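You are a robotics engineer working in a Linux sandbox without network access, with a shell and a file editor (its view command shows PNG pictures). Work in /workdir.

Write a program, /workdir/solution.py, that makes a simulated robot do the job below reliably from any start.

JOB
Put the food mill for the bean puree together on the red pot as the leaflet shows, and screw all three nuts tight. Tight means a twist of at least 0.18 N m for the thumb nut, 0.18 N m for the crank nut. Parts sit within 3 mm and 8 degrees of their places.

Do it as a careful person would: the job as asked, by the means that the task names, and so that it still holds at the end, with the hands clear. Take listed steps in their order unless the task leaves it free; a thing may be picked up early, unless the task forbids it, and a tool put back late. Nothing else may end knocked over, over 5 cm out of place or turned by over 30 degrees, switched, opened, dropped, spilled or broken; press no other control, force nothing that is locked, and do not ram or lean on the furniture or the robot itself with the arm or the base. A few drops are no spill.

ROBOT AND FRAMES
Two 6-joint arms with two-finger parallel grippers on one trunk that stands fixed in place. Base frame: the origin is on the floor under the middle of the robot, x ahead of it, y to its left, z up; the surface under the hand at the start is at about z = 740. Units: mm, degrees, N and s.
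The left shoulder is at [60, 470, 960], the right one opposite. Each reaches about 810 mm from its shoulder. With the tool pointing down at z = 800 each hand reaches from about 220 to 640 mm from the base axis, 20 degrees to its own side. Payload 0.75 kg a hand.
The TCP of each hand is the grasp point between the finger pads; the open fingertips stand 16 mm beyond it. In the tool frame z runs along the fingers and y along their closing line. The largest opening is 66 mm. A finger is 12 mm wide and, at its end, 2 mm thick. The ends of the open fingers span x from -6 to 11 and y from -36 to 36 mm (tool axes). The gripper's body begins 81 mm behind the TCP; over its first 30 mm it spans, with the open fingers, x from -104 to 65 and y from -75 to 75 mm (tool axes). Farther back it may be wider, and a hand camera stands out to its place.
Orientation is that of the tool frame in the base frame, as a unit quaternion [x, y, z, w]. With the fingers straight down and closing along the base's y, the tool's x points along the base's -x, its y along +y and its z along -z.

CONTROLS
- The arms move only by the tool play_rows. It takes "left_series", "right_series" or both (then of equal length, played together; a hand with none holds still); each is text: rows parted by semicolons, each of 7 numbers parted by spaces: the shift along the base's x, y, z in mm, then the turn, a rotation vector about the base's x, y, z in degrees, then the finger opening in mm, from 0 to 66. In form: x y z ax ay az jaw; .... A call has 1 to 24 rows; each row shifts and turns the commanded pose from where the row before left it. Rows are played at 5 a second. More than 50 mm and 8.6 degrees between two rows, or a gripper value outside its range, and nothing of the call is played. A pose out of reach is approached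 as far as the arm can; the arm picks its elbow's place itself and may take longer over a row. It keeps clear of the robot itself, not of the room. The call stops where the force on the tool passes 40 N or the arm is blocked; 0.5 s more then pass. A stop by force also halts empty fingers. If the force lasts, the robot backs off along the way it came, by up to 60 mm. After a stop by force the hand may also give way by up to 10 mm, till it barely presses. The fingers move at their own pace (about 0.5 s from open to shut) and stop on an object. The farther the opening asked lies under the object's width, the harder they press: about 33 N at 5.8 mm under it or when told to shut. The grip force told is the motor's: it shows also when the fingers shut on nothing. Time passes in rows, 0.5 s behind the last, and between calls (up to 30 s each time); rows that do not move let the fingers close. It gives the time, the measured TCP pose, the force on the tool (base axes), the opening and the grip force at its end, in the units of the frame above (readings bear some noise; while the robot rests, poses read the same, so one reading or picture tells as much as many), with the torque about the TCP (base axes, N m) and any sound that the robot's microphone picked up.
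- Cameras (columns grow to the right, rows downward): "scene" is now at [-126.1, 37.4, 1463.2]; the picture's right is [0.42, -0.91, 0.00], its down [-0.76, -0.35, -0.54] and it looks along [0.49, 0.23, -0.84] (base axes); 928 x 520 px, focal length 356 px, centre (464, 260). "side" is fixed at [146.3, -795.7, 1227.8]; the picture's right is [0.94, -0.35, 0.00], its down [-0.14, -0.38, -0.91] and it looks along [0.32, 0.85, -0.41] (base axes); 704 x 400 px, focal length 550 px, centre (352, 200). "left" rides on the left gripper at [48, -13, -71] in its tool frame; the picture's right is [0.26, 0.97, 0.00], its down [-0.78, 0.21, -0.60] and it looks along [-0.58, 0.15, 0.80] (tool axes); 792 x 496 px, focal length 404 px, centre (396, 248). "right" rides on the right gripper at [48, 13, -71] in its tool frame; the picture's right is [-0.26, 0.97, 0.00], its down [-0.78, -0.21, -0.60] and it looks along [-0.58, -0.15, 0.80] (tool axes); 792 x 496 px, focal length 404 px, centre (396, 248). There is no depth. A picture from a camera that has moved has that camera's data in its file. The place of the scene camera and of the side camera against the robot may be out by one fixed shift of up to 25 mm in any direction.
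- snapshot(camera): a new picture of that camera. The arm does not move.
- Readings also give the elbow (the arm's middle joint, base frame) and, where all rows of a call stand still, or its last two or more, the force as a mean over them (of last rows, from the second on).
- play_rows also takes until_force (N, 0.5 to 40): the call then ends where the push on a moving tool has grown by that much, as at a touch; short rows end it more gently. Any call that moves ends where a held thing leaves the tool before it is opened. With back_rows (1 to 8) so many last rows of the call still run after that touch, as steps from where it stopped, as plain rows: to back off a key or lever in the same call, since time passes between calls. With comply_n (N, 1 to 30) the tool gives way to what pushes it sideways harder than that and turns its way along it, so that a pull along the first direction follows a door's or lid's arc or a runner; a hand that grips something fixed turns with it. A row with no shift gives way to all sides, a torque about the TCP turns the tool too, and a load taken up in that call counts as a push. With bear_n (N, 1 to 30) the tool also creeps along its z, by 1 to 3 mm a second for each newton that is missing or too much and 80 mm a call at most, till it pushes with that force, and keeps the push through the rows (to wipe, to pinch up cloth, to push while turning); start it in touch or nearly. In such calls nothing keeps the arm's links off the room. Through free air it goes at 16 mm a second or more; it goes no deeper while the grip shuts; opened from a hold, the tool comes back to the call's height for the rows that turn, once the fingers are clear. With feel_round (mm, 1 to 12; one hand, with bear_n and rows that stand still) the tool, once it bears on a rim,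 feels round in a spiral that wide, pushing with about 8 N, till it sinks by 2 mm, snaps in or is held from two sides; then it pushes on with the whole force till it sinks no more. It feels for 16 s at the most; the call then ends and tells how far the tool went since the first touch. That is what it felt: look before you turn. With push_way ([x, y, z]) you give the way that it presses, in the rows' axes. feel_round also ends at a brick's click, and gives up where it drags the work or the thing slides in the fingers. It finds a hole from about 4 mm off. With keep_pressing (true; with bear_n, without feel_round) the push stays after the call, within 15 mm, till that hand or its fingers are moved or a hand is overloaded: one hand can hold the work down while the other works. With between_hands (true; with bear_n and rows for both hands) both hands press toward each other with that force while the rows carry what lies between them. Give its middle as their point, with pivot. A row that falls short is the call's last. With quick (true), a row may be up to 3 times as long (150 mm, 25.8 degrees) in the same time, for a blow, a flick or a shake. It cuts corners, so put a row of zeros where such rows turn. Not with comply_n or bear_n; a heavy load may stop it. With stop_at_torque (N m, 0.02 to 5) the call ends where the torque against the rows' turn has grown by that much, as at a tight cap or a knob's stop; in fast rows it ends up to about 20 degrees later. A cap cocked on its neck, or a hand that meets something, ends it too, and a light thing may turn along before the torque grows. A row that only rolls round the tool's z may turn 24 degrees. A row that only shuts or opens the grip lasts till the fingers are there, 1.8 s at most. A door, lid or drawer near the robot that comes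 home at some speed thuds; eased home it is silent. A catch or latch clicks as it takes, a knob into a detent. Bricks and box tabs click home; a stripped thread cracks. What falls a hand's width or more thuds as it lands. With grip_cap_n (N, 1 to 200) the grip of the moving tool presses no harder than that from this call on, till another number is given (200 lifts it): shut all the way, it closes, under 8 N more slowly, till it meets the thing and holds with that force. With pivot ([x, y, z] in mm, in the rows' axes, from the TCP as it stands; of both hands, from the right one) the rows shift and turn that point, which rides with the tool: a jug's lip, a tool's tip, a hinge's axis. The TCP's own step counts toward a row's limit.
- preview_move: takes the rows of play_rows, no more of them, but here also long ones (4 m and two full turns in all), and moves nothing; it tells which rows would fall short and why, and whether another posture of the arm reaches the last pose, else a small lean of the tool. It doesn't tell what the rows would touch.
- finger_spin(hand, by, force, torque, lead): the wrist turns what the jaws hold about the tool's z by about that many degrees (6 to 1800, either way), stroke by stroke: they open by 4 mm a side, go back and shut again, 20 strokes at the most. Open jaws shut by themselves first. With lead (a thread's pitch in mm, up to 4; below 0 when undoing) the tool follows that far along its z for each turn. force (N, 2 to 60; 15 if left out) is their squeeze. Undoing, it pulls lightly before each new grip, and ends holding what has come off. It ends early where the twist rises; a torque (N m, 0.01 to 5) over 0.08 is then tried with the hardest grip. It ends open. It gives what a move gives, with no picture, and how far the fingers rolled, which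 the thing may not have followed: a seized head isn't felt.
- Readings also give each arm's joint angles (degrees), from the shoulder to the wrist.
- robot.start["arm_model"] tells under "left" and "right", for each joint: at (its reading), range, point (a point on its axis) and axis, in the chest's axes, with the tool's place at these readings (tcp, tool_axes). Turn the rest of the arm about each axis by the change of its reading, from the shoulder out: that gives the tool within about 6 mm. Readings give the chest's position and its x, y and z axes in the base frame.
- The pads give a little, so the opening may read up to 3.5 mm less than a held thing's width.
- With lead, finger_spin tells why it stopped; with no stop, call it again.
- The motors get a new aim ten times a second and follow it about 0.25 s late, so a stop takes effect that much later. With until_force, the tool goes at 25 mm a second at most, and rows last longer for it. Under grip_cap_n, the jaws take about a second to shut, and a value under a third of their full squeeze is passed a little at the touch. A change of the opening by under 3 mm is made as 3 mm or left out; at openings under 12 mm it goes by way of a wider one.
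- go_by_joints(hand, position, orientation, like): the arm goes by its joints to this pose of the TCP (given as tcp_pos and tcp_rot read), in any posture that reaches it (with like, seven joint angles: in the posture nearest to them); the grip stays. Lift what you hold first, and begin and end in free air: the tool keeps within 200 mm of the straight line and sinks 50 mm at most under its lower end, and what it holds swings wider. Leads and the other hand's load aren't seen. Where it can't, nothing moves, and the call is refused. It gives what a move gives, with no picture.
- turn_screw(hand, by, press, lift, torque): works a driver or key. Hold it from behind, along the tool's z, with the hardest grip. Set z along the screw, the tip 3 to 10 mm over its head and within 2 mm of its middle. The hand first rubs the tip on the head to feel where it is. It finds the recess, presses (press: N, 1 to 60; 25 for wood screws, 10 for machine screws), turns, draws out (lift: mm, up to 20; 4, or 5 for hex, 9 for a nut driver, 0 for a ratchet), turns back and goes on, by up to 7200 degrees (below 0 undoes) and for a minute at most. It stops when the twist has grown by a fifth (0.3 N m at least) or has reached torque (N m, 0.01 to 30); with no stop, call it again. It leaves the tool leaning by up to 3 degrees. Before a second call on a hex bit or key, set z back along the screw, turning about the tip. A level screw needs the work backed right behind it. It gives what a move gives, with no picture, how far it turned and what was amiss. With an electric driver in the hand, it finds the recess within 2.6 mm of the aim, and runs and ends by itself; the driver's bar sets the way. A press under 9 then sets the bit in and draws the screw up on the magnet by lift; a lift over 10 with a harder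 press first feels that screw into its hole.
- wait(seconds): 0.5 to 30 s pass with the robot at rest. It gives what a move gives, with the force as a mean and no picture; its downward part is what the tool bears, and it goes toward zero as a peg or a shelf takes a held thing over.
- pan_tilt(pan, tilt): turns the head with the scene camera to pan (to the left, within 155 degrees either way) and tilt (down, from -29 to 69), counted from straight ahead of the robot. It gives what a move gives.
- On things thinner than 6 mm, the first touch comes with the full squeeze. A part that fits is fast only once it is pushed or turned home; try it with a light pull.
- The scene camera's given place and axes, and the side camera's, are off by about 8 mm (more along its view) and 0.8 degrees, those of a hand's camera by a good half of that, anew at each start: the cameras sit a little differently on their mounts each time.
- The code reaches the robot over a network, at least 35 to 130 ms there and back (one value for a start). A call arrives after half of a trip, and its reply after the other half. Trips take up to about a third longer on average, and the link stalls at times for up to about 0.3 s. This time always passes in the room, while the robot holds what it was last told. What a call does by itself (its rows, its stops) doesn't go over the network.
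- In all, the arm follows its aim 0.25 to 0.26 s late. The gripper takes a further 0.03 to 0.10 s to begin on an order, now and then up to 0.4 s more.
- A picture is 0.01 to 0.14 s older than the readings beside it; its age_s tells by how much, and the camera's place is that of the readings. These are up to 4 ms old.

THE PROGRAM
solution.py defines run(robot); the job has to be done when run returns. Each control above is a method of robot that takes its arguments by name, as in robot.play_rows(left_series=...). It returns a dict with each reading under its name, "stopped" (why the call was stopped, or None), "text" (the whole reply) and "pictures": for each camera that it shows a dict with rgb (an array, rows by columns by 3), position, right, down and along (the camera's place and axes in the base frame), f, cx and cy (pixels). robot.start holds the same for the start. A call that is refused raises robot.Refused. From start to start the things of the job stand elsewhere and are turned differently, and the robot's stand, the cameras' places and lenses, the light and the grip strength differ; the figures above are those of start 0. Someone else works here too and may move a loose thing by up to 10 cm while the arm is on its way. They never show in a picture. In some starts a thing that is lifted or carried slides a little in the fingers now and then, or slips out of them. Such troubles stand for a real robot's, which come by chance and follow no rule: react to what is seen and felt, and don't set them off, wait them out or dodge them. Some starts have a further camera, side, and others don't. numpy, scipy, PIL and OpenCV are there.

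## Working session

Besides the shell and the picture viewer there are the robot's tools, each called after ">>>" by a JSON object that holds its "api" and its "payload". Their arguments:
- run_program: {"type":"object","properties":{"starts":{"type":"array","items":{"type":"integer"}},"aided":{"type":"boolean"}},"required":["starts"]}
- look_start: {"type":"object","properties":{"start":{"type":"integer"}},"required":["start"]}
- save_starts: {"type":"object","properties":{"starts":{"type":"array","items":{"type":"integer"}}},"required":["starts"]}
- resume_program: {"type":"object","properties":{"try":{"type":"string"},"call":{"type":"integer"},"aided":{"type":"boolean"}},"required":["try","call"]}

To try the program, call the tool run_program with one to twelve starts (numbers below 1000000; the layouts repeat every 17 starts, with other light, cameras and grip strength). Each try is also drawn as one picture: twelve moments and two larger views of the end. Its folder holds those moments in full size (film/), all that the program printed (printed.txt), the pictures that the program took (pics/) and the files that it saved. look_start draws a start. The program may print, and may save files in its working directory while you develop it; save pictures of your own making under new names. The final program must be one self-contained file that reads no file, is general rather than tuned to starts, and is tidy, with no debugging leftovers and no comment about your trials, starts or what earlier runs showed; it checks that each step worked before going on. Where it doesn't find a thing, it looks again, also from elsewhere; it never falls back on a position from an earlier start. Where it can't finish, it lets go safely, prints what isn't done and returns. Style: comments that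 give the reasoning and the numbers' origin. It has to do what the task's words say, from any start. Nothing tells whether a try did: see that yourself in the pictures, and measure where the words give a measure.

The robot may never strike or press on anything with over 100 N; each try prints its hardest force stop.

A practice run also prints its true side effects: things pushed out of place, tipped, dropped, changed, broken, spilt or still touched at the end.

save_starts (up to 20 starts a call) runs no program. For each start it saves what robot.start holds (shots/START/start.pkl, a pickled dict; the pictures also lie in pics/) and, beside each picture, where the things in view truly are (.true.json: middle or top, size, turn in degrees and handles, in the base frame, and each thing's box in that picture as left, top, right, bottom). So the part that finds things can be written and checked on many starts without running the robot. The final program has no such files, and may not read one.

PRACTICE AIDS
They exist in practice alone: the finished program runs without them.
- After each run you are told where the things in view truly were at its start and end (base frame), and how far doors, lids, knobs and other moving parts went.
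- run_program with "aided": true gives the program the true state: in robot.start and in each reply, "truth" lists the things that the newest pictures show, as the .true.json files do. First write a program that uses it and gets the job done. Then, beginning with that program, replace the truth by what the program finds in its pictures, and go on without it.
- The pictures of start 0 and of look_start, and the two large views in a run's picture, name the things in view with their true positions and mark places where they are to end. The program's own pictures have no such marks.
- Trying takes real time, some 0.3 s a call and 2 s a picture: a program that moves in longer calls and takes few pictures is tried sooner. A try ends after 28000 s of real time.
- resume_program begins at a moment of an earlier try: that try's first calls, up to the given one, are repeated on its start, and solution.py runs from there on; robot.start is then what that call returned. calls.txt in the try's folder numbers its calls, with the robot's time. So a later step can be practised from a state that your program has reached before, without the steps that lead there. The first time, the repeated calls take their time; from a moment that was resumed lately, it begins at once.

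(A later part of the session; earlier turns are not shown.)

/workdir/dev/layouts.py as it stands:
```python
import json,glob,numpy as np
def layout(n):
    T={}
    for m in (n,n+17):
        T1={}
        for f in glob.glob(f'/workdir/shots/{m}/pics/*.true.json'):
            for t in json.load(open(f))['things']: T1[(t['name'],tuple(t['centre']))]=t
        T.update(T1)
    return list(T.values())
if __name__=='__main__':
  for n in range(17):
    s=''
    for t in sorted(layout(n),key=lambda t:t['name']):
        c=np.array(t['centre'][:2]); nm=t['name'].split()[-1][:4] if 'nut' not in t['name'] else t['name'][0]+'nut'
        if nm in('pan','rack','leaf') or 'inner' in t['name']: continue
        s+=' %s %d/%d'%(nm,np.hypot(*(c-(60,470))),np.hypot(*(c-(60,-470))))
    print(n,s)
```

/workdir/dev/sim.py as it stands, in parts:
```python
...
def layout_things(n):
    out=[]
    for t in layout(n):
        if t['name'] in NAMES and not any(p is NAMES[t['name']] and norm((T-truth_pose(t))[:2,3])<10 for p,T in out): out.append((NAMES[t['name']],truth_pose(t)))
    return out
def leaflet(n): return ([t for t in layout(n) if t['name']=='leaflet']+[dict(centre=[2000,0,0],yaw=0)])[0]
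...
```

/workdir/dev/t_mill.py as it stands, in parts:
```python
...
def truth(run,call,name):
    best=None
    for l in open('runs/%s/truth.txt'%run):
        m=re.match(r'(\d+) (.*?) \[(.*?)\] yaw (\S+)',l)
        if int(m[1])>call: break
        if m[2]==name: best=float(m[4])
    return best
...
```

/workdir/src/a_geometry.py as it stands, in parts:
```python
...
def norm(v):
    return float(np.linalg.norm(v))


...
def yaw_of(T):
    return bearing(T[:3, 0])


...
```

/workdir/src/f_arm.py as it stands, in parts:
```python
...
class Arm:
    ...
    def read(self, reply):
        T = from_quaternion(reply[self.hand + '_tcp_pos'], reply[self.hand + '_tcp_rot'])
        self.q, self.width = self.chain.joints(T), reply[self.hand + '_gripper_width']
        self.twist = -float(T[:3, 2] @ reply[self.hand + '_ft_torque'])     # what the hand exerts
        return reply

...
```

View /tmp/mock_16.png

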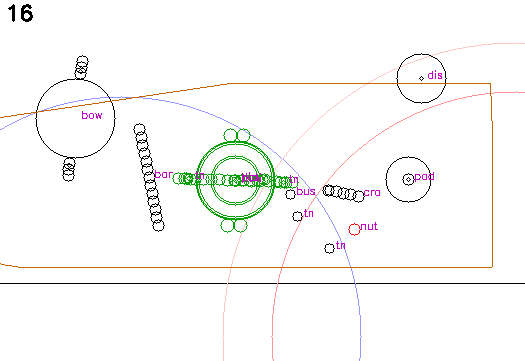

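```bash
cd /workdir && cat dev/sim.py | head -40; python - <<'EOF'
exec(open('/workdir/dev/sim.py').read())
for n in range(17):
    L=leaflet(n); T=dict((p.name,T) for p,T in layout_things(n))
    print(n,L['centre'],L['yaw'],'pot',T['pot'][:2,3].round(),'bowl',T['mill bowl'][:2,3].round(),round(yaw_of(T['mill bowl'])))
EOF
```

```text
exec(open('/workdir/dev/lib.py').read().replace("os.path.dirname(os.path.abspath(__file__))","'/workdir/dev'"))
sys.path.insert(0,'/workdir/dev')
from layouts import layout
NAMES={'enamel pot':POT,'mill bowl':BOWL,'sieve disc':SIEVE,'mill paddle':PADDLE,'spacer bush':BUSH,'bridge bar':BAR,'crank':CRANK,'thumb nut':THUMB_NUT,'crank nut':CRANK_NUT}
def truth_pose(t):
    p=NAMES[t['name']]; c=np.array(t['centre'],float); c[2]=t['foot_top_z'][0]
    if p is CRANK: c-=33*heading(t['yaw'])
    return upright(c,t['yaw'])
def layout_things(n):
    out=[]
    for t in layout(n):
        if t['name'] in NAMES and not any(p is NAMES[t['name']] and norm((T-truth_pose(t))[:2,3])<10 for p,T in out): out.append((NAMES[t['name']],truth_pose(t)))
    return out
def leaflet(n): return ([t for t in layout(n) if t['name']=='leaflet']+[dict(centre=[2000,0,0],yaw=0)])[0]
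S=0.42
def px(p): return (int((760-p[1])*S),int((860-p[0])*S))
def plot(n,things,extra=()):
    im=np.full((int(860*S),int(1250*S),3),255,np.uint8)
    cv2.line(im,px((186,760)),px((186,-500)),(0,0,0),1)
    cv2.circle(im,px((60,470)),int(572*S),(255,150,150),1); cv2.circle(im,px((60,-470)),int(585*S),(150,150,255),1); cv2.circle(im,px((60,-470)),int(700*S),(200,200,255),1)
    L=leaflet(n); P=carried(upright(L['centre'],L['yaw']),[(-210,-96,0),(210,-96,0),(210,96,0),(-210,96,0)]); cv2.polylines(im,[np.array([px(p) for p in P])],True,(0,150,150),1)
    for col,lst in (((0,0,0),things),((0,160,0),extra)):
      for p,T in lst:
        for r in bodies_at(p,T): cv2.circle(im,px(r),int(r[3]*S),(0,0,255) if p in(POT,CRANK_NUT) and col==(0,0,0) else col,1)
        cv2.putText(im,p.name.split()[-1][:3] if p is not THUMB_NUT else 'tn',px(T[:3,3]+(0,-14,0)),0,.35,(200,0,200),1)
    cv2.putText(im,str(n),(5,20),0,.7,(0,0,0),2)
    return im
0 [739.0, 77.0, 873.0] -92.0 pot [450. 134.] bowl [434. 474.] -88
1 [693.0, 178.0, 873.0] -80.0 pot [386. 275.] bowl [500. 660.] -94
2 [806.0, 99.0, 873.0] -91.0 pot [491.  64.] bowl [542. 361.] -92
3 [2000, 0, 0] 0 pot [519. 189.] bowl [535. 492.] 85
4 [2000, 0, 0] 0 pot [555. 130.] bowl [601. 411.] 92
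5 [2000, 0, 0] 0 pot [516.   2.] bowl [652. 342.] -9
6 [2000, 0, 0] 0 pot [540. 115.] bowl [562. 456.] 173
7 [730.0, 54.0, 873.0] -90.0 pot [422.  83.] bowl [463. 405.] -99
8 [2000, 0, 0] 0 pot [591. 230.] bowl [631. 531.] -101
9 [732.0, 331.0, 873.0] -87.0 pot [457. 260.] bowl [479. 578.] -96
10 [2000, 0, 0] 0 pot [474. 146.] bowl [527. 467.] 77
11 [2000, 0, 0] 0 pot [551. 195.] bowl [561. 525.] 66
12 [2000, 0, 0] 0 pot [532. 190.] bowl [513. 520.] -86
13 [2000, 0, 0] 0 pot [538. 220.] bowl [569. 507.] 91
14 [2000, 0, 0] 0 pot [517. 263.] bowl [480. 583.] 94
15 [2000, 0, 0] 0 pot [525.  84.] bowl [505. 410.] -96
16 [2000, 0, 0] 0 pot [430. 199.] bowl [578. 581.] -7
```

>>> {"api": "run_program", "payload": {"starts": [50,51,53,56,59,60,61,63,66,52,54,67], "aided": true}}

```text
start 50: the program ran to its end; ended at 1657 s after 869 calls; force stops 0; side effects: none; picture: runs/027_start50/film.png
truly, at the start (base frame, mm): enamel pot middle [430.0, 199.0, 782.0], turned 88.0 degrees; mill bowl middle [578.0, 581.0, 790.0], turned -7.0 degrees; sieve disc middle [672.0, -244.0, 749.0], turned 166.0 degrees; mill paddle middle [433.0, -212.0, 792.0], turned 74.0 degrees; spacer bush middle [396.0, 69.0, 761.0], turned -153.0 degrees; bridge bar middle [438.0, 405.0, 745.0], turned -169.0 degrees; crank middle [400.0, -58.0, 763.0], turned 79.0 degrees; thumb nut middle [344.0, 52.0, 749.0], turned 39.0 degrees; thumb nut middle [269.0, -24.0, 749.0], turned 105.0 degrees; crank nut middle [314.0, -84.0, 751.0], turned -155.0 degrees
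truly, at the end (base frame, mm): enamel pot middle [431.0, 197.0, 782.0], turned 88.0 degrees; mill bowl middle [432.0, 196.0, 817.0], turned -96.0 degrees; sieve disc middle [433.0, 196.0, 779.0], turned -167.0 degrees; mill paddle middle [432.0, 196.0, 825.0], turned -101.0 degrees; spacer bush middle [433.0, 197.0, 824.0], turned 148.0 degrees; bridge bar middle [433.0, 197.0, 850.0], turned 85.0 degrees; crank middle [431.0, 163.0, 879.0], turned -93.0 degrees; thumb nut middle [443.0, 309.0, 864.0], turned 50.0 degrees; thumb nut middle [421.0, 84.0, 864.0], turned 177.0 degrees; crank nut middle [433.0, 196.0, 876.0], turned -96.0 degrees; rice pan middle [362.0, -564.0, 761.0], turned -90.0 degrees; pan rack middle [380.0, -754.0, 796.0], turned -90.0 degrees; bean pan middle [560.0, -548.0, 761.0], turned -90.0 degrees; small inner pot middle [610.0, -754.0, 810.0], turned -90.0 degrees
Trouble with the crank: the left arm was stopped: stopped in row 3 (left hand): the held thing left the tool; the commanded pose is now the measured one.
The mill is together, and its three nuts are tight.

start 51: the program ran to its end; ended at 1857 s after 928 calls; force stops 0; side effects: none; picture: runs/027_start51/film.png
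truly, at the start (base frame, mm): enamel pot middle [450.0, 134.0, 782.0], turned -87.0 degrees; mill bowl middle [434.0, 474.0, 790.0], turned -88.0 degrees; sieve disc middle [629.0, -232.0, 749.0], turned 69.0 degrees; mill paddle middle [357.0, -111.0, 792.0], turned 3.0 degrees; spacer bush middle [266.0, 57.0, 761.0], turned -135.0 degrees; bridge bar middle [231.0, 336.0, 745.0], turned -96.0 degrees; crank middle [347.0, -234.0, 763.0], turned -164.0 degrees; thumb nut middle [276.0, 127.0, 749.0], turned -32.0 degrees; thumb nut middle [259.0, -61.0, 749.0], turned 122.0 degrees; crank nut middle [463.0, -113.0, 751.0], turned -59.0 degrees; leaflet middle [739.0, 77.0, 873.0], turned -92.0 degrees
truly, at the end (base frame, mm): enamel pot middle [465.0, 203.0, 782.0], turned -105.0 degrees; mill bowl middle [467.0, 202.0, 817.0], turned -106.0 degrees; sieve disc middle [466.0, 202.0, 779.0], turned 70.0 degrees; mill paddle middle [466.0, 201.0, 825.0], turned -109.0 degrees; spacer bush middle [467.0, 201.0, 824.0], turned -22.0 degrees; bridge bar middle [466.0, 202.0, 850.0], turned 74.0 degrees; crank middle [459.0, 168.0, 879.0], turned -102.0 degrees; thumb nut middle [497.0, 311.0, 864.0], turned -39.0 degrees; thumb nut middle [436.0, 93.0, 864.0], turned -179.0 degrees; crank nut middle [466.0, 201.0, 876.0], turned 97.0 degrees; rice pan middle [312.0, -614.0, 761.0], turned -90.0 degrees; bean pan middle [510.0, -598.0, 761.0], turned -90.0 degrees; pan rack middle [330.0, -804.0, 796.0], turned -90.0 degrees; small inner pot middle [560.0, -804.0, 810.0], turned -90.0 degrees
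Trouble with the sieve disc: the right arm was stopped: stopped in row 7 (right hand): the held thing left the tool; the commanded pose is now the measured one.
Trouble with the paddle: the left arm was stopped: stopped in row 8 (left hand): the held thing left the tool; the commanded pose is now the measured one.
Trouble with the paddle: the left arm was stopped: stopped in row 8 (left hand): the held thing left the tool; the commanded pose is now the measured one.
Trouble with the crank: the right arm was stopped: stopped in row 9 (right hand): the held thing left the tool; the commanded pose is now the measured one.
The mill is together, and its three nuts are tight.

start 53: the program ran to its end; ended at 1705 s after 874 calls; force stops 0; side effects: none; picture: runs/027_start53/film.png
truly, at the start (base frame, mm): enamel pot middle [491.0, 64.0, 782.0], turned -89.0 degrees; mill bowl middle [542.0, 361.0, 790.0], turned -92.0 degrees; sieve disc middle [427.0, -387.0, 749.0], turned 148.0 degrees; mill paddle middle [556.0, -179.0, 792.0], turned -172.0 degrees; spacer bush middle [435.0, -149.0, 761.0], turned 113.0 degrees; bridge bar middle [392.0, 315.0, 745.0], turned -93.0 degrees; crank middle [298.0, 151.0, 763.0], turned 171.0 degrees; thumb nut middle [312.0, -47.0, 749.0], turned 158.0 degrees; thumb nut middle [286.0, -106.0, 749.0], turned -38.0 degrees; crank nut middle [368.0, -134.0, 751.0], turned 102.0 degrees; bean pan middle [560.0, -648.0, 761.0], turned -90.0 degrees; rice pan middle [362.0, -664.0, 761.0], turned -90.0 degrees
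truly, at the end (base frame, mm): enamel pot middle [379.0, 160.0, 782.0], turned -89.0 degrees; mill bowl middle [379.0, 158.0, 817.0], turned -89.0 degrees; sieve disc middle [380.0, 159.0, 779.0], turned 149.0 degrees; mill paddle middle [380.0, 158.0, 825.0], turned -94.0 degrees; spacer bush middle [380.0, 159.0, 824.0], turned 61.0 degrees; bridge bar middle [380.0, 159.0, 850.0], turned 91.0 degrees; crank middle [382.0, 125.0, 879.0], turned -87.0 degrees; thumb nut middle [377.0, 271.0, 864.0], turned 99.0 degrees; thumb nut middle [382.0, 45.0, 864.0], turned 127.0 degrees; crank nut middle [380.0, 158.0, 876.0], turned 141.0 degrees; rice pan middle [362.0, -664.0, 761.0], turned -90.0 degrees; bean pan middle [560.0, -648.0, 761.0], turned -90.0 degrees; pan rack middle [380.0, -854.0, 796.0], turned -90.0 degrees
The mill is together, and its three nuts are tight.

start 56: the program ran to its end; ended at 2021 s after 1030 calls; force stops 0; side effects: none; picture: runs/027_start56/film.png
truly, at the start (base frame, mm): enamel pot middle [516.0, 2.0, 782.0], turned -108.0 degrees; mill bowl middle [651.0, 342.0, 790.0], turned -9.0 degrees; sieve disc middle [584.0, -313.0, 749.0], turned -107.0 degrees; mill paddle middle [329.0, -381.0, 792.0], turned -99.0 degrees; spacer bush middle [313.0, -158.0, 761.0], turned 113.0 degrees; bridge bar middle [370.0, 286.0, 745.0], turned -96.0 degrees; crank middle [267.0, 50.0, 763.0], turned 119.0 degrees; thumb nut middle [426.0, -349.0, 749.0], turned 112.0 degrees; thumb nut middle [319.0, -237.0, 749.0], turned -37.0 degrees; crank nut middle [440.0, -171.0, 751.0], turned -50.0 degrees
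truly, at the end (base frame, mm): enamel pot middle [393.0, 96.0, 782.0], turned -112.0 degrees; mill bowl middle [395.0, 95.0, 817.0], turned -113.0 degrees; sieve disc middle [394.0, 96.0, 779.0], turned -71.0 degrees; mill paddle middle [393.0, 96.0, 825.0], turned -117.0 degrees; spacer bush middle [393.0, 96.0, 824.0], turned 51.0 degrees; bridge bar middle [394.0, 96.0, 850.0], turned -113.0 degrees; crank middle [382.0, 65.0, 879.0], turned -109.0 degrees; thumb nut middle [351.0, -9.0, 864.0], turned 100.0 degrees; thumb nut middle [439.0, 199.0, 864.0], turned -150.0 degrees; crank nut middle [393.0, 96.0, 876.0], turned -37.0 degrees; rice pan middle [362.0, -764.0, 761.0], turned -90.0 degrees; bean pan middle [560.0, -748.0, 761.0], turned -90.0 degrees
Trouble with the sieve disc: the left arm was stopped: stopped in row 7 (left hand): the held thing left the tool; the commanded pose is now the measured one.
The mill is together, and its three nuts are tight.

start 59: the program ran to its end; ended at 1698 s after 906 calls; force stops 0; side effects: none; picture: runs/027_start59/film.png
truly, at the start (base frame, mm): enamel pot middle [591.0, 230.0, 782.0], turned -87.0 degrees; mill bowl middle [631.0, 531.0, 790.0], turned -100.0 degrees; sieve disc middle [661.0, -221.0, 749.0], turned -79.0 degrees; mill paddle middle [609.0, -14.0, 792.0], turned 176.0 degrees; spacer bush middle [426.0, -58.0, 761.0], turned 126.0 degrees; bridge bar middle [422.0, 335.0, 745.0], turned -94.0 degrees; crank middle [439.0, 22.0, 763.0], turned 113.0 degrees; thumb nut middle [506.0, -10.0, 749.0], turned -155.0 degrees; thumb nut middle [372.0, -26.0, 749.0], turned 32.0 degrees; crank nut middle [449.0, -264.0, 751.0], turned 0.0 degrees
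truly, at the end (base frame, mm): enamel pot middle [391.0, 231.0, 782.0], turned -84.0 degrees; mill bowl middle [392.0, 230.0, 817.0], turned -84.0 degrees; sieve disc middle [392.0, 229.0, 779.0], turned 50.0 degrees; mill paddle middle [392.0, 229.0, 825.0], turned -88.0 degrees; spacer bush middle [392.0, 229.0, 824.0], turned 139.0 degrees; bridge bar middle [392.0, 230.0, 850.0], turned -84.0 degrees; crank middle [397.0, 196.0, 879.0], turned -81.0 degrees; thumb nut middle [380.0, 342.0, 864.0], turned 136.0 degrees; thumb nut middle [405.0, 117.0, 864.0], turned -173.0 degrees; crank nut middle [392.0, 229.0, 876.0], turned -164.0 degrees; rice pan middle [462.0, -514.0, 761.0], turned -90.0 degrees; pan rack middle [480.0, -704.0, 796.0], turned -90.0 degrees; bean pan middle [660.0, -498.0, 761.0], turned -90.0 degrees
Trouble with the pot: the bridge bar is not seen in the fingers.
The mill is together, and its three nuts are tight.

start 60: the program ran to its end; ended at 1632 s after 823 calls; force stops 0; side effects: none; picture: runs/027_start60/film.png
truly, at the start (base frame, mm): enamel pot middle [457.0, 260.0, 782.0], turned -81.0 degrees; mill bowl middle [479.0, 578.0, 790.0], turned -96.0 degrees; sieve disc middle [463.0, -131.0, 749.0], turned -153.0 degrees; mill paddle middle [263.0, -229.0, 792.0], turned -138.0 degrees; spacer bush middle [597.0, -37.0, 761.0], turned 63.0 degrees; bridge bar middle [271.0, 548.0, 745.0], turned 100.0 degrees; crank middle [395.0, 58.0, 763.0], turned 146.0 degrees; thumb nut middle [278.0, 72.0, 749.0], turned -92.0 degrees; thumb nut middle [289.0, 8.0, 749.0], turned 93.0 degrees; crank nut middle [279.0, -60.0, 751.0], turned -77.0 degrees; leaflet middle [732.0, 331.0, 873.0],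 turned -87.0 degrees
truly, at the end (base frame, mm): enamel pot middle [426.0, 214.0, 782.0], turned -79.0 degrees; mill bowl middle [428.0, 213.0, 817.0], turned -80.0 degrees; sieve disc middle [429.0, 213.0, 779.0], turned 158.0 degrees; mill paddle middle [429.0, 212.0, 825.0], turned -86.0 degrees; spacer bush middle [429.0, 212.0, 824.0], turned 127.0 degrees; bridge bar middle [429.0, 212.0, 850.0], turned 100.0 degrees; crank middle [436.0, 179.0, 879.0], turned -78.0 degrees; thumb nut middle [408.0, 324.0, 864.0], turned -97.0 degrees; thumb nut middle [448.0, 102.0, 864.0], turned -95.0 degrees; crank nut middle [429.0, 211.0, 876.0], turned -73.0 degrees; rice pan middle [312.0, -514.0, 761.0], turned -90.0 degrees; pan rack middle [330.0, -704.0, 796.0], turned -90.0 degrees; bean pan middle [510.0, -498.0, 761.0], turned -90.0 degrees; small inner pot middle [560.0, -704.0, 810.0], turned -90.0 degrees
The mill is together, and its three nuts are tight.

start 61: the program ran to its end; ended at 1588 s after 818 calls; force stops 0; side effects: none; picture: runs/027_start61/film.png
truly, at the start (base frame, mm): enamel pot middle [474.0, 146.0, 782.0], turned -87.0 degrees; mill bowl middle [527.0, 467.0, 790.0], turned 77.0 degrees; sieve disc middle [505.0, -246.0, 749.0], turned 89.0 degrees; mill paddle middle [589.0, -96.0, 792.0], turned 115.0 degrees; spacer bush middle [283.0, 29.0, 761.0], turned 75.0 degrees; bridge bar middle [327.0, 400.0, 745.0], turned 81.0 degrees; crank middle [353.0, -163.0, 763.0], turned -138.0 degrees; thumb nut middle [432.0, -79.0, 749.0], turned -121.0 degrees; thumb nut middle [402.0, -334.0, 749.0], turned -9.0 degrees; crank nut middle [404.0, -25.0, 751.0], turned -151.0 degrees
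truly, at the end (base frame, mm): enamel pot middle [425.0, 205.0, 782.0], turned -86.0 degrees; mill bowl middle [426.0, 203.0, 817.0], turned 94.0 degrees; sieve disc middle [426.0, 203.0, 779.0], turned 171.0 degrees; mill paddle middle [425.0, 202.0, 825.0], turned -92.0 degrees; spacer bush middle [426.0, 202.0, 824.0], turned 116.0 degrees; bridge bar middle [426.0, 203.0, 850.0], turned -87.0 degrees; crank middle [429.0, 168.0, 879.0], turned -85.0 degrees; thumb nut middle [418.0, 316.0, 864.0], turned 121.0 degrees; thumb nut middle [433.0, 91.0, 864.0], turned -141.0 degrees; crank nut middle [426.0, 201.0, 876.0], turned -149.0 degrees; rice pan middle [362.0, -614.0, 761.0], turned -90.0 degrees; bean pan middle [560.0, -598.0, 761.0], turned -90.0 degrees; pan rack middle [380.0, -804.0, 796.0], turned -90.0 degrees
The mill is together, and its three nuts are tight.

start 63: the program ran to its end; ended at 1591 s after 829 calls; force stops 0; side effects: none; picture: runs/027_start63/film.png
truly, at the start (base frame, mm): enamel pot middle [532.0, 190.0, 782.0], turned -88.0 degrees; mill bowl middle [512.0, 520.0, 790.0], turned -86.0 degrees; sieve disc middle [468.0, -153.0, 749.0], turned 38.0 degrees; mill paddle middle [448.0, 6.0, 792.0], turned 85.0 degrees; spacer bush middle [332.0, -174.0, 761.0], turned -100.0 degrees; bridge bar middle [312.0, 445.0, 745.0], turned -91.0 degrees; crank middle [276.0, 249.0, 763.0], turned 132.0 degrees; thumb nut middle [358.0, 112.0, 749.0], turned 158.0 degrees; thumb nut middle [333.0, -5.0, 749.0], turned 74.0 degrees; crank nut middle [642.0, -33.0, 751.0], turned 100.0 degrees
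truly, at the end (base frame, mm): enamel pot middle [449.0, 242.0, 782.0], turned -90.0 degrees; mill bowl middle [450.0, 241.0, 817.0], turned -91.0 degrees; sieve disc middle [451.0, 241.0, 779.0], turned 104.0 degrees; mill paddle middle [451.0, 240.0, 825.0], turned -96.0 degrees; spacer bush middle [450.0, 239.0, 824.0], turned -100.0 degrees; bridge bar middle [451.0, 240.0, 850.0], turned -91.0 degrees; crank middle [451.0, 206.0, 879.0], turned -89.0 degrees; thumb nut middle [452.0, 354.0, 864.0], turned 148.0 degrees; thumb nut middle [448.0, 128.0, 864.0], turned -154.0 degrees; crank nut middle [451.0, 239.0, 876.0], turned -122.0 degrees; rice pan middle [362.0, -564.0, 761.0], turned -90.0 degrees; pan rack middle [380.0, -754.0, 796.0], turned -90.0 degrees; bean pan middle [560.0, -548.0, 761.0], turned -90.0 degrees; small inner pot middle [610.0, -754.0, 810.0], turned -90.0 degrees
The mill is together, and its three nuts are tight.

start 66: the program ran to its end; ended at 1657 s after 892 calls; force stops 0; side effects: none; picture: runs/027_start66/film.png
truly, at the start (base frame, mm): enamel pot middle [525.0, 84.0, 782.0], turned -83.0 degrees; mill bowl middle [504.0, 410.0, 790.0], turned -96.0 degrees; sieve disc middle [575.0, -320.0, 749.0], turned -166.0 degrees; mill paddle middle [525.0, -123.0, 792.0], turned -28.0 degrees; spacer bush middle [370.0, -115.0, 761.0], turned 26.0 degrees; bridge bar middle [311.0, 361.0, 745.0], turned -89.0 degrees; crank middle [330.0, 65.0, 763.0], turned -43.0 degrees; thumb nut middle [376.0, -278.0, 749.0], turned -47.0 degrees; thumb nut middle [323.0, -378.0, 749.0], turned 74.0 degrees; crank nut middle [400.0, -185.0, 751.0], turned -2.0 degrees
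truly, at the end (base frame, mm): enamel pot middle [414.0, 160.0, 782.0], turned -99.0 degrees; mill bowl middle [415.0, 158.0, 817.0], turned -101.0 degrees; sieve disc middle [416.0, 158.0, 779.0], turned -83.0 degrees; mill paddle middle [415.0, 158.0, 825.0], turned -105.0 degrees; spacer bush middle [415.0, 158.0, 824.0], turned -11.0 degrees; bridge bar middle [416.0, 159.0, 850.0], turned 79.0 degrees; crank middle [411.0, 125.0, 879.0], turned -98.0 degrees; thumb nut middle [437.0, 269.0, 864.0], turned -8.0 degrees; thumb nut middle [394.0, 47.0, 864.0], turned -151.0 degrees; crank nut middle [415.0, 158.0, 876.0], turned 136.0 degrees; rice pan middle [362.0, -664.0, 761.0], turned -90.0 degrees; bean pan middle [560.0, -648.0, 761.0], turned -90.0 degrees; pan rack middle [380.0, -854.0, 796.0], turned -90.0 degrees
Trouble with the mill bowl: the left arm was stopped: stopped in row 7 (left hand): the held thing left the tool; the commanded pose is now the measured one.
The mill is together, and its three nuts are tight.

start 52: the program ran to its end; ended at 1684 s after 881 calls; force stops 0; side effects: none; picture: runs/027_start52/film.png
truly, at the start (base frame, mm): enamel pot middle [386.0, 275.0, 782.0], turned -92.0 degrees; mill bowl middle [500.0, 660.0, 790.0], turned -94.0 degrees; sieve disc middle [647.0, -141.0, 749.0], turned -116.0 degrees; mill paddle middle [380.0, 93.0, 792.0], turned -81.0 degrees; spacer bush middle [418.0, -7.0, 761.0], turned 57.0 degrees; bridge bar middle [298.0, 515.0, 745.0], turned 57.0 degrees; crank middle [242.0, 109.0, 763.0], turned 97.0 degrees; thumb nut middle [256.0, 3.0, 749.0], turned 168.0 degrees; thumb nut middle [404.0, -86.0, 749.0], turned -4.0 degrees; crank nut middle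 [524.0, -145.0, 751.0], turned -169.0 degrees; leaflet middle [693.0, 178.0, 873.0], turned -80.0 degrees
truly, at the end (base frame, mm): enamel pot middle [388.0, 222.0, 782.0], turned -94.0 degrees; mill bowl middle [389.0, 222.0, 817.0], turned -95.0 degrees; sieve disc middle [390.0, 221.0, 779.0], turned -10.0 degrees; mill paddle middle [390.0, 221.0, 825.0], turned -100.0 degrees; spacer bush middle [390.0, 221.0, 824.0], turned -61.0 degrees; bridge bar middle [390.0, 222.0, 850.0], turned -95.0 degrees; crank middle [388.0, 188.0, 879.0], turned -93.0 degrees; thumb nut middle [400.0, 334.0, 864.0], turned 60.0 degrees; thumb nut middle [379.0, 109.0, 864.0], turned 127.0 degrees; crank nut middle [390.0, 221.0, 876.0], turned 151.0 degrees; rice pan middle [312.0, -464.0, 761.0], turned -90.0 degrees; pan rack middle [330.0, -654.0, 796.0], turned -90.0 degrees; bean pan middle [510.0, -448.0, 761.0], turned -90.0 degrees; small inner pot middle [560.0, -654.0, 810.0], turned -90.0 degrees
The mill is together, and its three nuts are tight.

start 54: the program ran to its end; ended at 1520 s after 783 calls; force stops 0; side effects: none; picture: runs/027_start54/film.png
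truly, at the start (base frame, mm): enamel pot middle [519.0, 189.0, 782.0], turned -84.0 degrees; mill bowl middle [535.0, 492.0, 790.0], turned 85.0 degrees; sieve disc middle [594.0, -218.0, 749.0], turned 172.0 degrees; mill paddle middle [561.0, -39.0, 792.0], turned -124.0 degrees; spacer bush middle [351.0, -222.0, 761.0], turned 14.0 degrees; bridge bar middle [333.0, 455.0, 745.0], turned 89.0 degrees; crank middle [312.0, 162.0, 763.0], turned -108.0 degrees; thumb nut middle [368.0, -73.0, 749.0], turned 4.0 degrees; thumb nut middle [425.0, -224.0, 749.0], turned -80.0 degrees; crank nut middle [449.0, -60.0, 751.0], turned 164.0 degrees
truly, at the end (base frame, mm): enamel pot middle [477.0, 197.0, 782.0], turned -109.0 degrees; mill bowl middle [478.0, 195.0, 817.0], turned 69.0 degrees; sieve disc middle [478.0, 195.0, 779.0], turned -103.0 degrees; mill paddle middle [478.0, 194.0, 825.0], turned -116.0 degrees; spacer bush middle [478.0, 194.0, 824.0], turned 77.0 degrees; bridge bar middle [478.0, 195.0, 850.0], turned 69.0 degrees; crank middle [468.0, 162.0, 879.0], turned -109.0 degrees; thumb nut middle [518.0, 300.0, 864.0], turned -55.0 degrees; thumb nut middle [437.0, 90.0, 864.0], turned 107.0 degrees; crank nut middle [478.0, 194.0, 876.0], turned -131.0 degrees; rice pan middle [362.0, -564.0, 761.0], turned -90.0 degrees; pan rack middle [380.0, -754.0, 796.0], turned -90.0 degrees; bean pan middle [560.0, -548.0, 761.0], turned -90.0 degrees; small inner pot middle [610.0, -754.0, 810.0], turned -90.0 degrees
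The mill is together, and its three nuts are tight.

start 67: the program ran to its end; ended at 1873 s after 939 calls; force stops 0; side effects: none; picture: runs/027_start67/film.png
truly, at the start (base frame, mm): enamel pot middle [430.0, 200.0, 782.0], turned 88.0 degrees; mill bowl middle [578.0, 581.0, 790.0], turned -7.0 degrees; sieve disc middle [672.0, -244.0, 749.0], turned 167.0 degrees; mill paddle middle [433.0, -212.0, 792.0], turned 74.0 degrees; spacer bush middle [396.0, 69.0, 761.0], turned -153.0 degrees; bridge bar middle [438.0, 405.0, 745.0], turned -169.0 degrees; crank middle [400.0, -58.0, 763.0], turned 79.0 degrees; thumb nut middle [344.0, 53.0, 749.0], turned 39.0 degrees; thumb nut middle [269.0, -23.0, 749.0], turned 105.0 degrees; crank nut middle [314.0, -84.0, 751.0], turned -155.0 degrees
truly, at the end (base frame, mm): enamel pot middle [424.0, 181.0, 782.0], turned 91.0 degrees; mill bowl middle [426.0, 180.0, 817.0], turned -89.0 degrees; sieve disc middle [426.0, 181.0, 779.0], turned -91.0 degrees; mill paddle middle [425.0, 180.0, 825.0], turned -92.0 degrees; spacer bush middle [426.0, 180.0, 824.0], turned 146.0 degrees; bridge bar middle [425.0, 181.0, 850.0], turned 91.0 degrees; crank middle [429.0, 147.0, 879.0], turned -85.0 degrees; thumb nut middle [424.0, 293.0, 864.0], turned -62.0 degrees; thumb nut middle [427.0, 67.0, 864.0], turned -179.0 degrees; crank nut middle [425.0, 180.0, 876.0], turned -94.0 degrees; rice pan middle [362.0, -564.0, 761.0], turned -90.0 degrees; pan rack middle [380.0, -754.0, 796.0], turned -90.0 degrees; bean pan middle [560.0, -548.0, 761.0], turned -90.0 degrees; small inner pot middle [610.0, -754.0, 810.0], turned -90.0 degrees
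Trouble with the sieve disc: the right arm was stopped: stopped in row 11 (right hand): the held thing left the tool; the commanded pose is now the measured one.
Trouble with the paddle: the right arm was stopped: stopped in row 10 (right hand): the held thing left the tool; the commanded pose is now the measured one.
The mill is together, and its three nuts are tight.
```

```bash
cd /workdir && cat > dev/t_end.py <<'EOF'
"""true end state of aided runs, against the pot and the bowl"""
import re,sys,glob
import numpy as np
w=lambda a,p=180:(a+p/2)%p-p/2
for d in sorted(sum((glob.glob('runs/'+a) for a in sys.argv[1:]),[])):
    T={}
    for l in open(d+'/truth.txt'):
        m=re.match(r'(\d+) (.*?) \[(.*?)\] yaw (\S+)',l); T[m[2]]=(np.array([float(x) for x in m[3].split(',')])[:2],float(m[4]))
    P,B=T['enamel pot'],T['mill bowl']; inner=['sieve disc','mill paddle','spacer bush','bridge bar','crank nut']
    print(d[5:],'bowl-pot',B[0]-P[0],'worst from pot %.1f bowl %.1f'%tuple(max(np.linalg.norm(T[n][0]-X[0]) for n in inner) for X in(P,B)),
      '| yaw bowl %+d; paddle %+d %+d; crank %+d %+d'%(w(B[1]-P[1]),*[w(T[n][1]-X[1]) for n in('mill paddle','crank') for X in(P,B)]))
EOF
python dev/t_end.py '026*' '027*'; python -c "
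import json;d=json.load(open('shots/0/pics/'+sorted(f for f in __import__('os').listdir('shots/0/pics') if 'true' in f)[0]));print(type(d), (list(d.keys()) if isinstance(d,dict) else ''), str(d)[:700])"
```

```text
026_start35 bowl-pot [2. 0.] worst from pot 2.2 bowl 2.8 | yaw bowl -1; paddle -6 -5; crank +1 +2
026_start37 bowl-pot [1. 0.] worst from pot 1.4 bowl 1.0 | yaw bowl -2; paddle -5 -3; crank +3 +5
026_start38 bowl-pot [ 2. -1.] worst from pot 2.2 bowl 1.0 | yaw bowl -3; paddle -8 -5; crank -1 +2
026_start40 bowl-pot [ 0. -2.] worst from pot 2.2 bowl 2.2 | yaw bowl +0; paddle -3 -3; crank +4 +4
026_start41 bowl-pot [ 1. -1.] worst from pot 3.2 bowl 2.0 | yaw bowl -1; paddle -6 -5; crank +1 +2
026_start45 bowl-pot [ 1. -2.] worst from pot 3.6 bowl 2.0 | yaw bowl +0; paddle -3 -3; crank +4 +4
026_start47 bowl-pot [ 2. -1.] worst from pot 2.8 bowl 1.4 | yaw bowl -1; paddle -7 -6; crank +1 +2
026_start48 bowl-pot [2. 1.] worst from pot 2.2 bowl 1.4 | yaw bowl -1; paddle -5 -4; crank +2 +3
027_start50 bowl-pot [ 1. -1.] worst from pot 2.2 bowl 1.4 | yaw bowl -4; paddle -9 -5; crank -1 +3
027_start51 bowl-pot [ 2. -1.] worst from pot 2.8 bowl 1.4 | yaw bowl -1; paddle -4 -3; crank +3 +4
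027_start52 bowl-pot [1. 0.] worst from pot 2.2 bowl 1.4 | yaw bowl -1; paddle -6 -5; crank +1 +2
027_start53 bowl-pot [ 0. -2.] worst from pot 2.2 bowl 1.4 | yaw bowl +0; paddle -5 -5; crank +2 +2
027_start54 bowl-pot [ 1. -2.] worst from pot 3.2 bowl 1.0 | yaw bowl -2; paddle -7 -5; crank +0 +2
027_start56 bowl-pot [ 2. -1.] worst from pot 1.0 bowl 2.2 | yaw bowl -1; paddle -5 -4; crank +3 +4
027_start59 bowl-pot [ 1. -1.] worst from pot 2.2 bowl 1.0 | yaw bowl +0; paddle -4 -4; crank +3 +3
027_start60 bowl-pot [ 2. -1.] worst from pot 4.2 bowl 2.2 | yaw bowl -1; paddle -7 -6; crank +1 +2
027_start61 bowl-pot [ 1. -2.] worst from pot 4.1 bowl 2.0 | yaw bowl +0; paddle -6 -6; crank +1 +1
027_start63 bowl-pot [ 1. -1.] worst from pot 3.6 bowl 2.2 | yaw bowl -1; paddle -6 -5; crank +1 +2
027_start66 bowl-pot [ 1. -2.] worst from pot 2.8 bowl 1.4 | yaw bowl -2; paddle -6 -4; crank +1 +3
027_start67 bowl-pot [ 2. -1.] worst from pot 2.2 bowl 1.4 | yaw bowl +0; paddle -3 -3; crank +4 +4
<class 'dict'> ['time_s', 'things'] {'time_s': 0.0, 'things': [{'name': 'enamel pot', 'centre': [450.0, 134.0, 782.0], 'size': [190.0, 253.0, 85.0], 'yaw': -87.0, 'tilt': 0, 'foot_top_z': [740.0, 825.0], 'box': [246, 35, 496, 316]}, {'name': 'mill bowl', 'centre': [434.0, 474.0, 790.0], 'size': [296.0, 192.0, 100.0], 'yaw': -88.0, 'tilt': 0, 'foot_top_z': [740.0, 840.0], 'box': [586, 160, 792, 336]}, {'name': 'sieve disc', 'centre': [629.0, -232.0, 749.0], 'size': [119.0, 119.0, 19.0], 'yaw': 69.0, 'tilt': 0, 'foot_top_z': [740.0, 759.0]}, {'name': 'mill paddle', 'centre': [357.0, -111.0, 792.0], 'size': [112.0, 112.0, 104.0], 'yaw': 3.0, 'tilt': 0, 'foot_top_z': [740.0, 844.0], 'box': [0, 0, 145, 67]}, {'name': 'spacer bush',
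```

```bash
cd /workdir && for r in 50 51 56 59 66 67; do grep TROUBLE runs/027_start$r/notes.txt | while read -r l; do c=$(echo "$l" | sed 's/\[\([0-9]*\).*/\1/'); g=$(awk -F'[][ ]' -v c=$c '$2<=c' runs/027_start$r/notes.txt | grep gripped | tail -1); echo "$r call $c | $g | z now $(awk -v c=$c '$1==c{print $7,"/",$27}' runs/027_start$r/replies.txt)"; done; done; grep -h SOUND runs/027*/notes.txt | cut -c1-120 | head; awk -F'[][ ]' '$2<=60' runs/027_start59/notes.txt | cut -c1-140
```

```text
50 call 591 | [590 1182s] gripped crank 23.2 [-1.25  0.   -5.87] | z now 770.70 / -10.60
51 call 71 | [70 177s] gripped sieve disc 10.6 [-0.29 -0.   -1.2 ] | z now 988.90 / 22.70
51 call 175 | [174 400s] gripped paddle 12.0 [-1.6  -0.   -4.06] | z now 923.70 / -9.30
51 call 200 | [199 473s] gripped paddle 12.0 [-1.34  0.   -3.39] | z now 908.90 / -9.30
51 call 616 | [615 1304s] gripped crank 24.0 [1.33 0.   0.46] | z now 987.50 / 42.30
56 call 170 | [169 415s] gripped sieve disc 10.9 [-1.56 -0.   -0.32] | z now 856.60 / -10.10
59 call 23 | [18 76s] gripped bridge bar 25.5 [-0.44  0.    1.21] | z now 
66 call 39 | [38 100s] gripped mill bowl 55.2 [ 0.32  0.   -0.96] | z now 913.90 / -9.90
67 call 75 | [71 156s] gripped sieve disc 10.9 [-0.12  0.   -0.3 ] | z now 989.10 / 45.10
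67 call 152 | [151 315s] gripped paddle 12.2 [0.06 0.   2.07] | z now 989.40 / 32.20
[4 10s] found pot worth 0.18 [582.8  232.95 739.91] 91.75 None
[4 10s] found leaflet worth 0.32 [888.67 321.71 739.92] -96.53 None
[4 10s] found paddle worth 0.31 [603.13  -3.84 739.82] 173.37 None
[4 10s] found sieve disc worth 0.36 [ 655.94 -211.98  739.82] -0.06 None
[4 10s] found bridge bar worth 0.48 [423.06 343.06 739.87] 85.35 None
[4 10s] found crank worth 0.4 [450.19   1.38 739.87] 111.22 None
[4 10s] found spacer bush worth 0.4 [425.66 -47.48 739.96] -0.0 None
[4 10s] found crank nut worth 0.38 [ 447.01 -253.06  739.99] -0.0 None
[4 10s] found thumb nut worth 0.54 [371.81 -15.2  739.92] -0.0 None
[4 10s] found thumb nut worth 0.46 [505.43  -0.03 739.88] -0.0 None
[6 29s] site pot at [584.41 232.41] 91.84 to [400. 228.] 76.84 ['bridge bar']
[6 29s] blocker bridge bar
[8 59s] plan bridge bar ('left', 0, 0, 0, array([478., 458.]))
[18 76s] gripped bridge bar 25.5 [-0.44  0.    1.21]
[20 79s]   in hand was [ 1.94  0.   16.99] [0. 0. 0.]
[23 85s]   in hand was [ 2.01  0.01 17.27] [-0.05  0.28  0.05]
[23 85s] TROUBLE the bridge bar is not seen in the fingers
[30 100s] set down -0.96
[37 110s] found mill bowl worth 0.25 [619.13 528.32 740.36] 82.25 None
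[37 110s] === checkpoint 0_1 call 37 cpu 46
[40 118s] site pot at [584.22 230.11] 92.81 to [388. 228.] 92.81 ['bridge bar']
[40 118s] blocker bridge bar
[42 142s] plan bridge bar ('left', 180, 0, 0, array([450., 444.]))
[52 161s] gripped bridge bar 25.9 [0.63 0.   0.29]
[54 164s]   in hand was [-0.87  0.   17.91] [  0.   0. 180.]
[57 170s]   in hand was [-0.59  0.08 18.04] [ -1.02   0.07 179.87]
[59 174s] set down 0.07
```

```bash
cd /workdir && ls && wc -l src/* && cat src/0_header.py && cat src/j_drag.py
```

```text
build.py
dev
old
pics
runs
shots
solution.py
src
start0
    14 src/0_header.py
   106 src/a_geometry.py
   103 src/b_shapes.py
   172 src/c_parts.py
   197 src/d_vision.py
   242 src/e_world.py
   190 src/f_arm.py
   163 src/g_find.py
   235 src/h_plan.py
   445 src/i_hands.py
   157 src/j_drag.py
   198 src/k_fetch.py
   152 src/l_mill.py
   174 src/m_nuts.py
    95 src/n_job.py
  2643 total
"""Puts the food mill together on the red pot and screws its three nuts tight.

The leaflet's order is: pot, mill bowl (handles across the pot's), sieve disc, paddle, spacer bush,
bridge bar, two thumb nuts, crank (along the bar) and crank nut.

The arms are soft, and their readings are out by more than the parts' play. So the program fits
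models of the parts to the edges in each picture, and solves for the parts' poses and the robot's
own errors together. Each part is looked at from close by before it is taken, measured in the
fingers together with its seat, and seen lying on that seat before the next one is fetched.

Only the left hand can stand upright over the pot, so it does all the fitting. The right hand brings
far parts nearer, and holds the crank while the crank nut is turned. After a mishap the hands let
go, the program looks at how things stand, and the step is tried again.
"""


# ----------------------------------------------------------------------------------------
# Drawing the pot to where the hands can work on it. It is too heavy to lift, so it slides.
# ----------------------------------------------------------------------------------------

def work_cost(world, T, spare):
    """How awkward a mill at T is to work on. The left hand must stand upright over both studs,
    and the right one must reach the knob from the crank's side. `spare` mm are left in hand."""
    left, right = (world.chains[hand].shoulder for hand in ('left', 'right'))
    along = crank_side(world, T)
    stud = max(norm((T[:3, 3] + side * STUD * heading(along) - left)[:2]) for side in (1, -1))
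    to_right = right - T[:3, 3] - KNOB * heading(along)
    knob, aside = norm(to_right[:2]), abs(wrap(bearing(to_right) - along))
    if stud > 562 - spare or knob > 748 - spare or aside > 55 - spare / 2:
        return np.inf
    return max(stud - 530, 0) / 6 + max(knob - 710, 0) / 8


def slide(A, B, count):
    """Poses on the way from A to B: the middle goes straight while the yaw turns evenly."""
    return [upright(A[:3, 3] + share * (B - A)[:3, 3],
                    yaw_of(A) + share * wrap(yaw_of(B) - yaw_of(A)))
            for share in np.linspace(0, 1, count + 1)[1:]]


class Dragging(Workbench):
    IN_THE_WAY, SHUT_IN = 7., 6.                # costs, in which 30 mm of sliding count 1

    def hindrances(self, pot, site):
        """The rings that the pot sweeps on its way to the site and that the mill takes there,
        and what each other thing costs. It is in the way if the pot would meet it, and shut in
        if no hand could lift it from beside the mill."""
        def outline(T, other):                  # the bowl's handles pass over all but the tall
            tall = other.height > BOWL_SEAT + 55 and len(self.mill) > 1
            return mill_at(self.world, T) if tall else bodies_at(POT, T)

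        way, mill, costs = slide(pot.T, site, 4), mill_at(self.world, site), {}
        for thing in self.standing:
            part, rings = thing.part, bodies_at(thing.part, thing.T)
            if thing is pot or thing in self.mill:
                continue
            now, *later = (gap_between(rings, outline(T, part)) for T in (pot.T, *way))
            met = min(later) < min(now - .1, 14)
            if part is LEAFLET:
                met |= site is not pot.T and gap_between(rings, mill) < 14
                costs[thing] = np.inf if met else 0.
                continue
            beside = bodies_at(POT, site) if part is BOWL else mill         # the bowl goes first
            room = Room(self.world, self.loose(LEAFLET), [beside], spare=2.)
            gap = gap_between(rings, beside)
            costs[thing] = np.clip(40 - gap, 0, 45) / 15
            if met:
                costs[thing] = self.IN_THE_WAY
            elif gap < 8 or gap < 90 and not any(can_take(room, way, part, thing.T)
                                                 for way in (TILTED, RIGHT_HAND)):
                costs[thing] = self.SHUT_IN
        return np.vstack([mill] + [bodies_at(POT, T) for T in way]), costs

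    def best_site(self, pot, freeing=None):
        """Where the pot had best stand: near, little turned, and with little to clear away. For
        `freeing` a thing that the mill shuts in, it need not be a place to work at."""
        sites, bare = [], Room(self.world, self.loose(LEAFLET))
        for place in grid((280, -60), (680, 460), 12.).reshape(-1, 3) + self.world.table * UP:
            far = norm(place - pot.place)
            for turn in range(-75, 76, 15) if len(self.mill) < 2 else (0,):
                T = upright(place, yaw_of(pot.T) + turn)
                cost = work_cost(self.world, T, 12)
                if freeing:
                    gap = gap_between(bodies_at(freeing.part, freeing.T), mill_at(self.world, T))
                    cost = min(cost, 8) if gap > 20 and 20 < far < 130 else np.inf
                if cost < np.inf and self.on_table([(*place[:2], 0, 84, 0)]):
                    sites.append((cost + far / 30 + abs(turn) / 5, T))
        best, least = None, np.inf
        for cost, T in sorted(sites, key=lambda site: site[0]):
            if cost < least:
                costs = self.hindrances(pot, T)[1]
                cost += sum(costs.values()) if costs.get(freeing, 0) < self.SHUT_IN else np.inf
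            if cost < least and self.drawing_grasp(*self.by_top(pot, T), bare):
                best, least = T, cost
        if best is None:
            raise Trouble('no better place is found for the pot')
        return best

    def by_top(self, pot, site):
        """What to take hold of in order to draw the pot to the site, and where that goes."""
        top = self.mill[1] if len(self.mill) > 1 else pot
        return top, site @ inv(pot.T) @ top.T

    def drawing_grasp(self, thing, site, room):
        """The pot or bowl trails the fingers, so they take its rim on the side that leads."""
        (grip, angles), shift = HOLDS[thing.part], (site - thing.T)[:3, 3]
        best, least = None, np.inf
        for around in angles:
            for yaw in grip.yaws:
                grasp = Grasp(grip, yaw)
                grasp.G = upright((0, 0, 0), around) @ grasp.G
                astray = wrap(bearing(shift) - yaw_of(thing.T) - around - 90)
                cost = abs(astray) / 3 * ramp(norm(shift), 0, 10) + sum(
                    room.cost('left', T @ grasp.G, grip.opening)
                    for T in (thing.T, *slide(thing.T, site, 2)))
                rolls = [self.left.chain.joints(T @ grasp.G)[5] for T in (thing.T, site)]
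                if cost < least and abs(rolls[1] - rolls[0]) < 150:
                    best, least = grasp, cost
        return best

    def drag(self, thing, site):
        """Take hold of the pot, the bowl or the crank, and slide that to the site."""
        arm, grasp = self.left, self.drawing_grasp(thing, site, self.room(thing, *self.mill))
        if grasp is None:
            raise Trouble('no way is found to take hold of the %s' % thing.part.name)
        self.park(self.right)
        if self.close_in(arm, thing, grasp) is None:
            return
        start, G = thing.T, inv(thing.T) @ arm.tool
        count = int(max(norm((site - start)[:3, 3]) / 5, abs(yaw_of(inv(start) @ site)))) + 1
        arm.follow([self.world.joints_for('left', T @ G) for T in slide(start, site, count)], 2,
                   touching=True)
        arm.haul(site @ G, within=1.5)
        note('dragged', arm.error(site @ G))
        moved = righted(arm.tool @ inv(G)) @ inv(start)
        for rider in self.mill if thing.part is BOWL else [thing]:
            T = moved @ rider.T
            if rider.part is POT and rider is not thing:        # the bowl turns freely in it
                T = upright(T[:3, 3], yaw_of(rider.T))
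            self.world.assume(rider, T, (8, 8, .2, .1, .1, 8))
        self.withdraw(arm, grasp.grip.opening + 6)

    def square_bowl(self):
        """Screwing may drag the bowl round on the pot: turn it back."""
        pot, bowl = self.mill[:2]
        for _ in range(4):
            self.view_mill()
            askew = wrap(yaw_of(bowl.T) - yaw_of(pot.T), 180)
            note('bowl askew', askew)
            if abs(askew) < 3.5:
                return
            self.drag(bowl, bowl.T @ upright((0, 0, 0), -askew))
        raise Trouble('the bowl stays askew on the pot')

    def square_crank(self, ahead, within):
        """Turn the crank till it is so many degrees ahead of the bar. It turns freely with the
        paddle, so it is looked for all round."""
        (paddle,), (crank,), bowl = self.in_mill(PADDLE), self.in_mill(CRANK), self.mill[1]
        for _ in range(6):
            view = self.view_mill()
            seen, others = self.world.seen_from(view, crank), self.covering(view, crank)
            T = crank.T @ inv(seen) @ best_yaw(view, CRANK.shape, seen, others, 180)
            self.world.assume(paddle, upright(paddle.place, yaw_of(T)), SEATED)
            if not self.measure(view, self.world.assume(crank, righted(T), SEATED)):
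                raise Trouble('the crank is not seen on the shaft')
            askew = wrap(yaw_of(crank.T) - crank_side(self.world, bowl.T) - ahead)
            note('crank askew', askew)
            if abs(askew) < within:
                return
            self.drag(crank, crank.T @ upright((0, 0, 0), -np.clip(askew, -60, 60)))
        raise Trouble('the crank does not come to lie along the bar')
```

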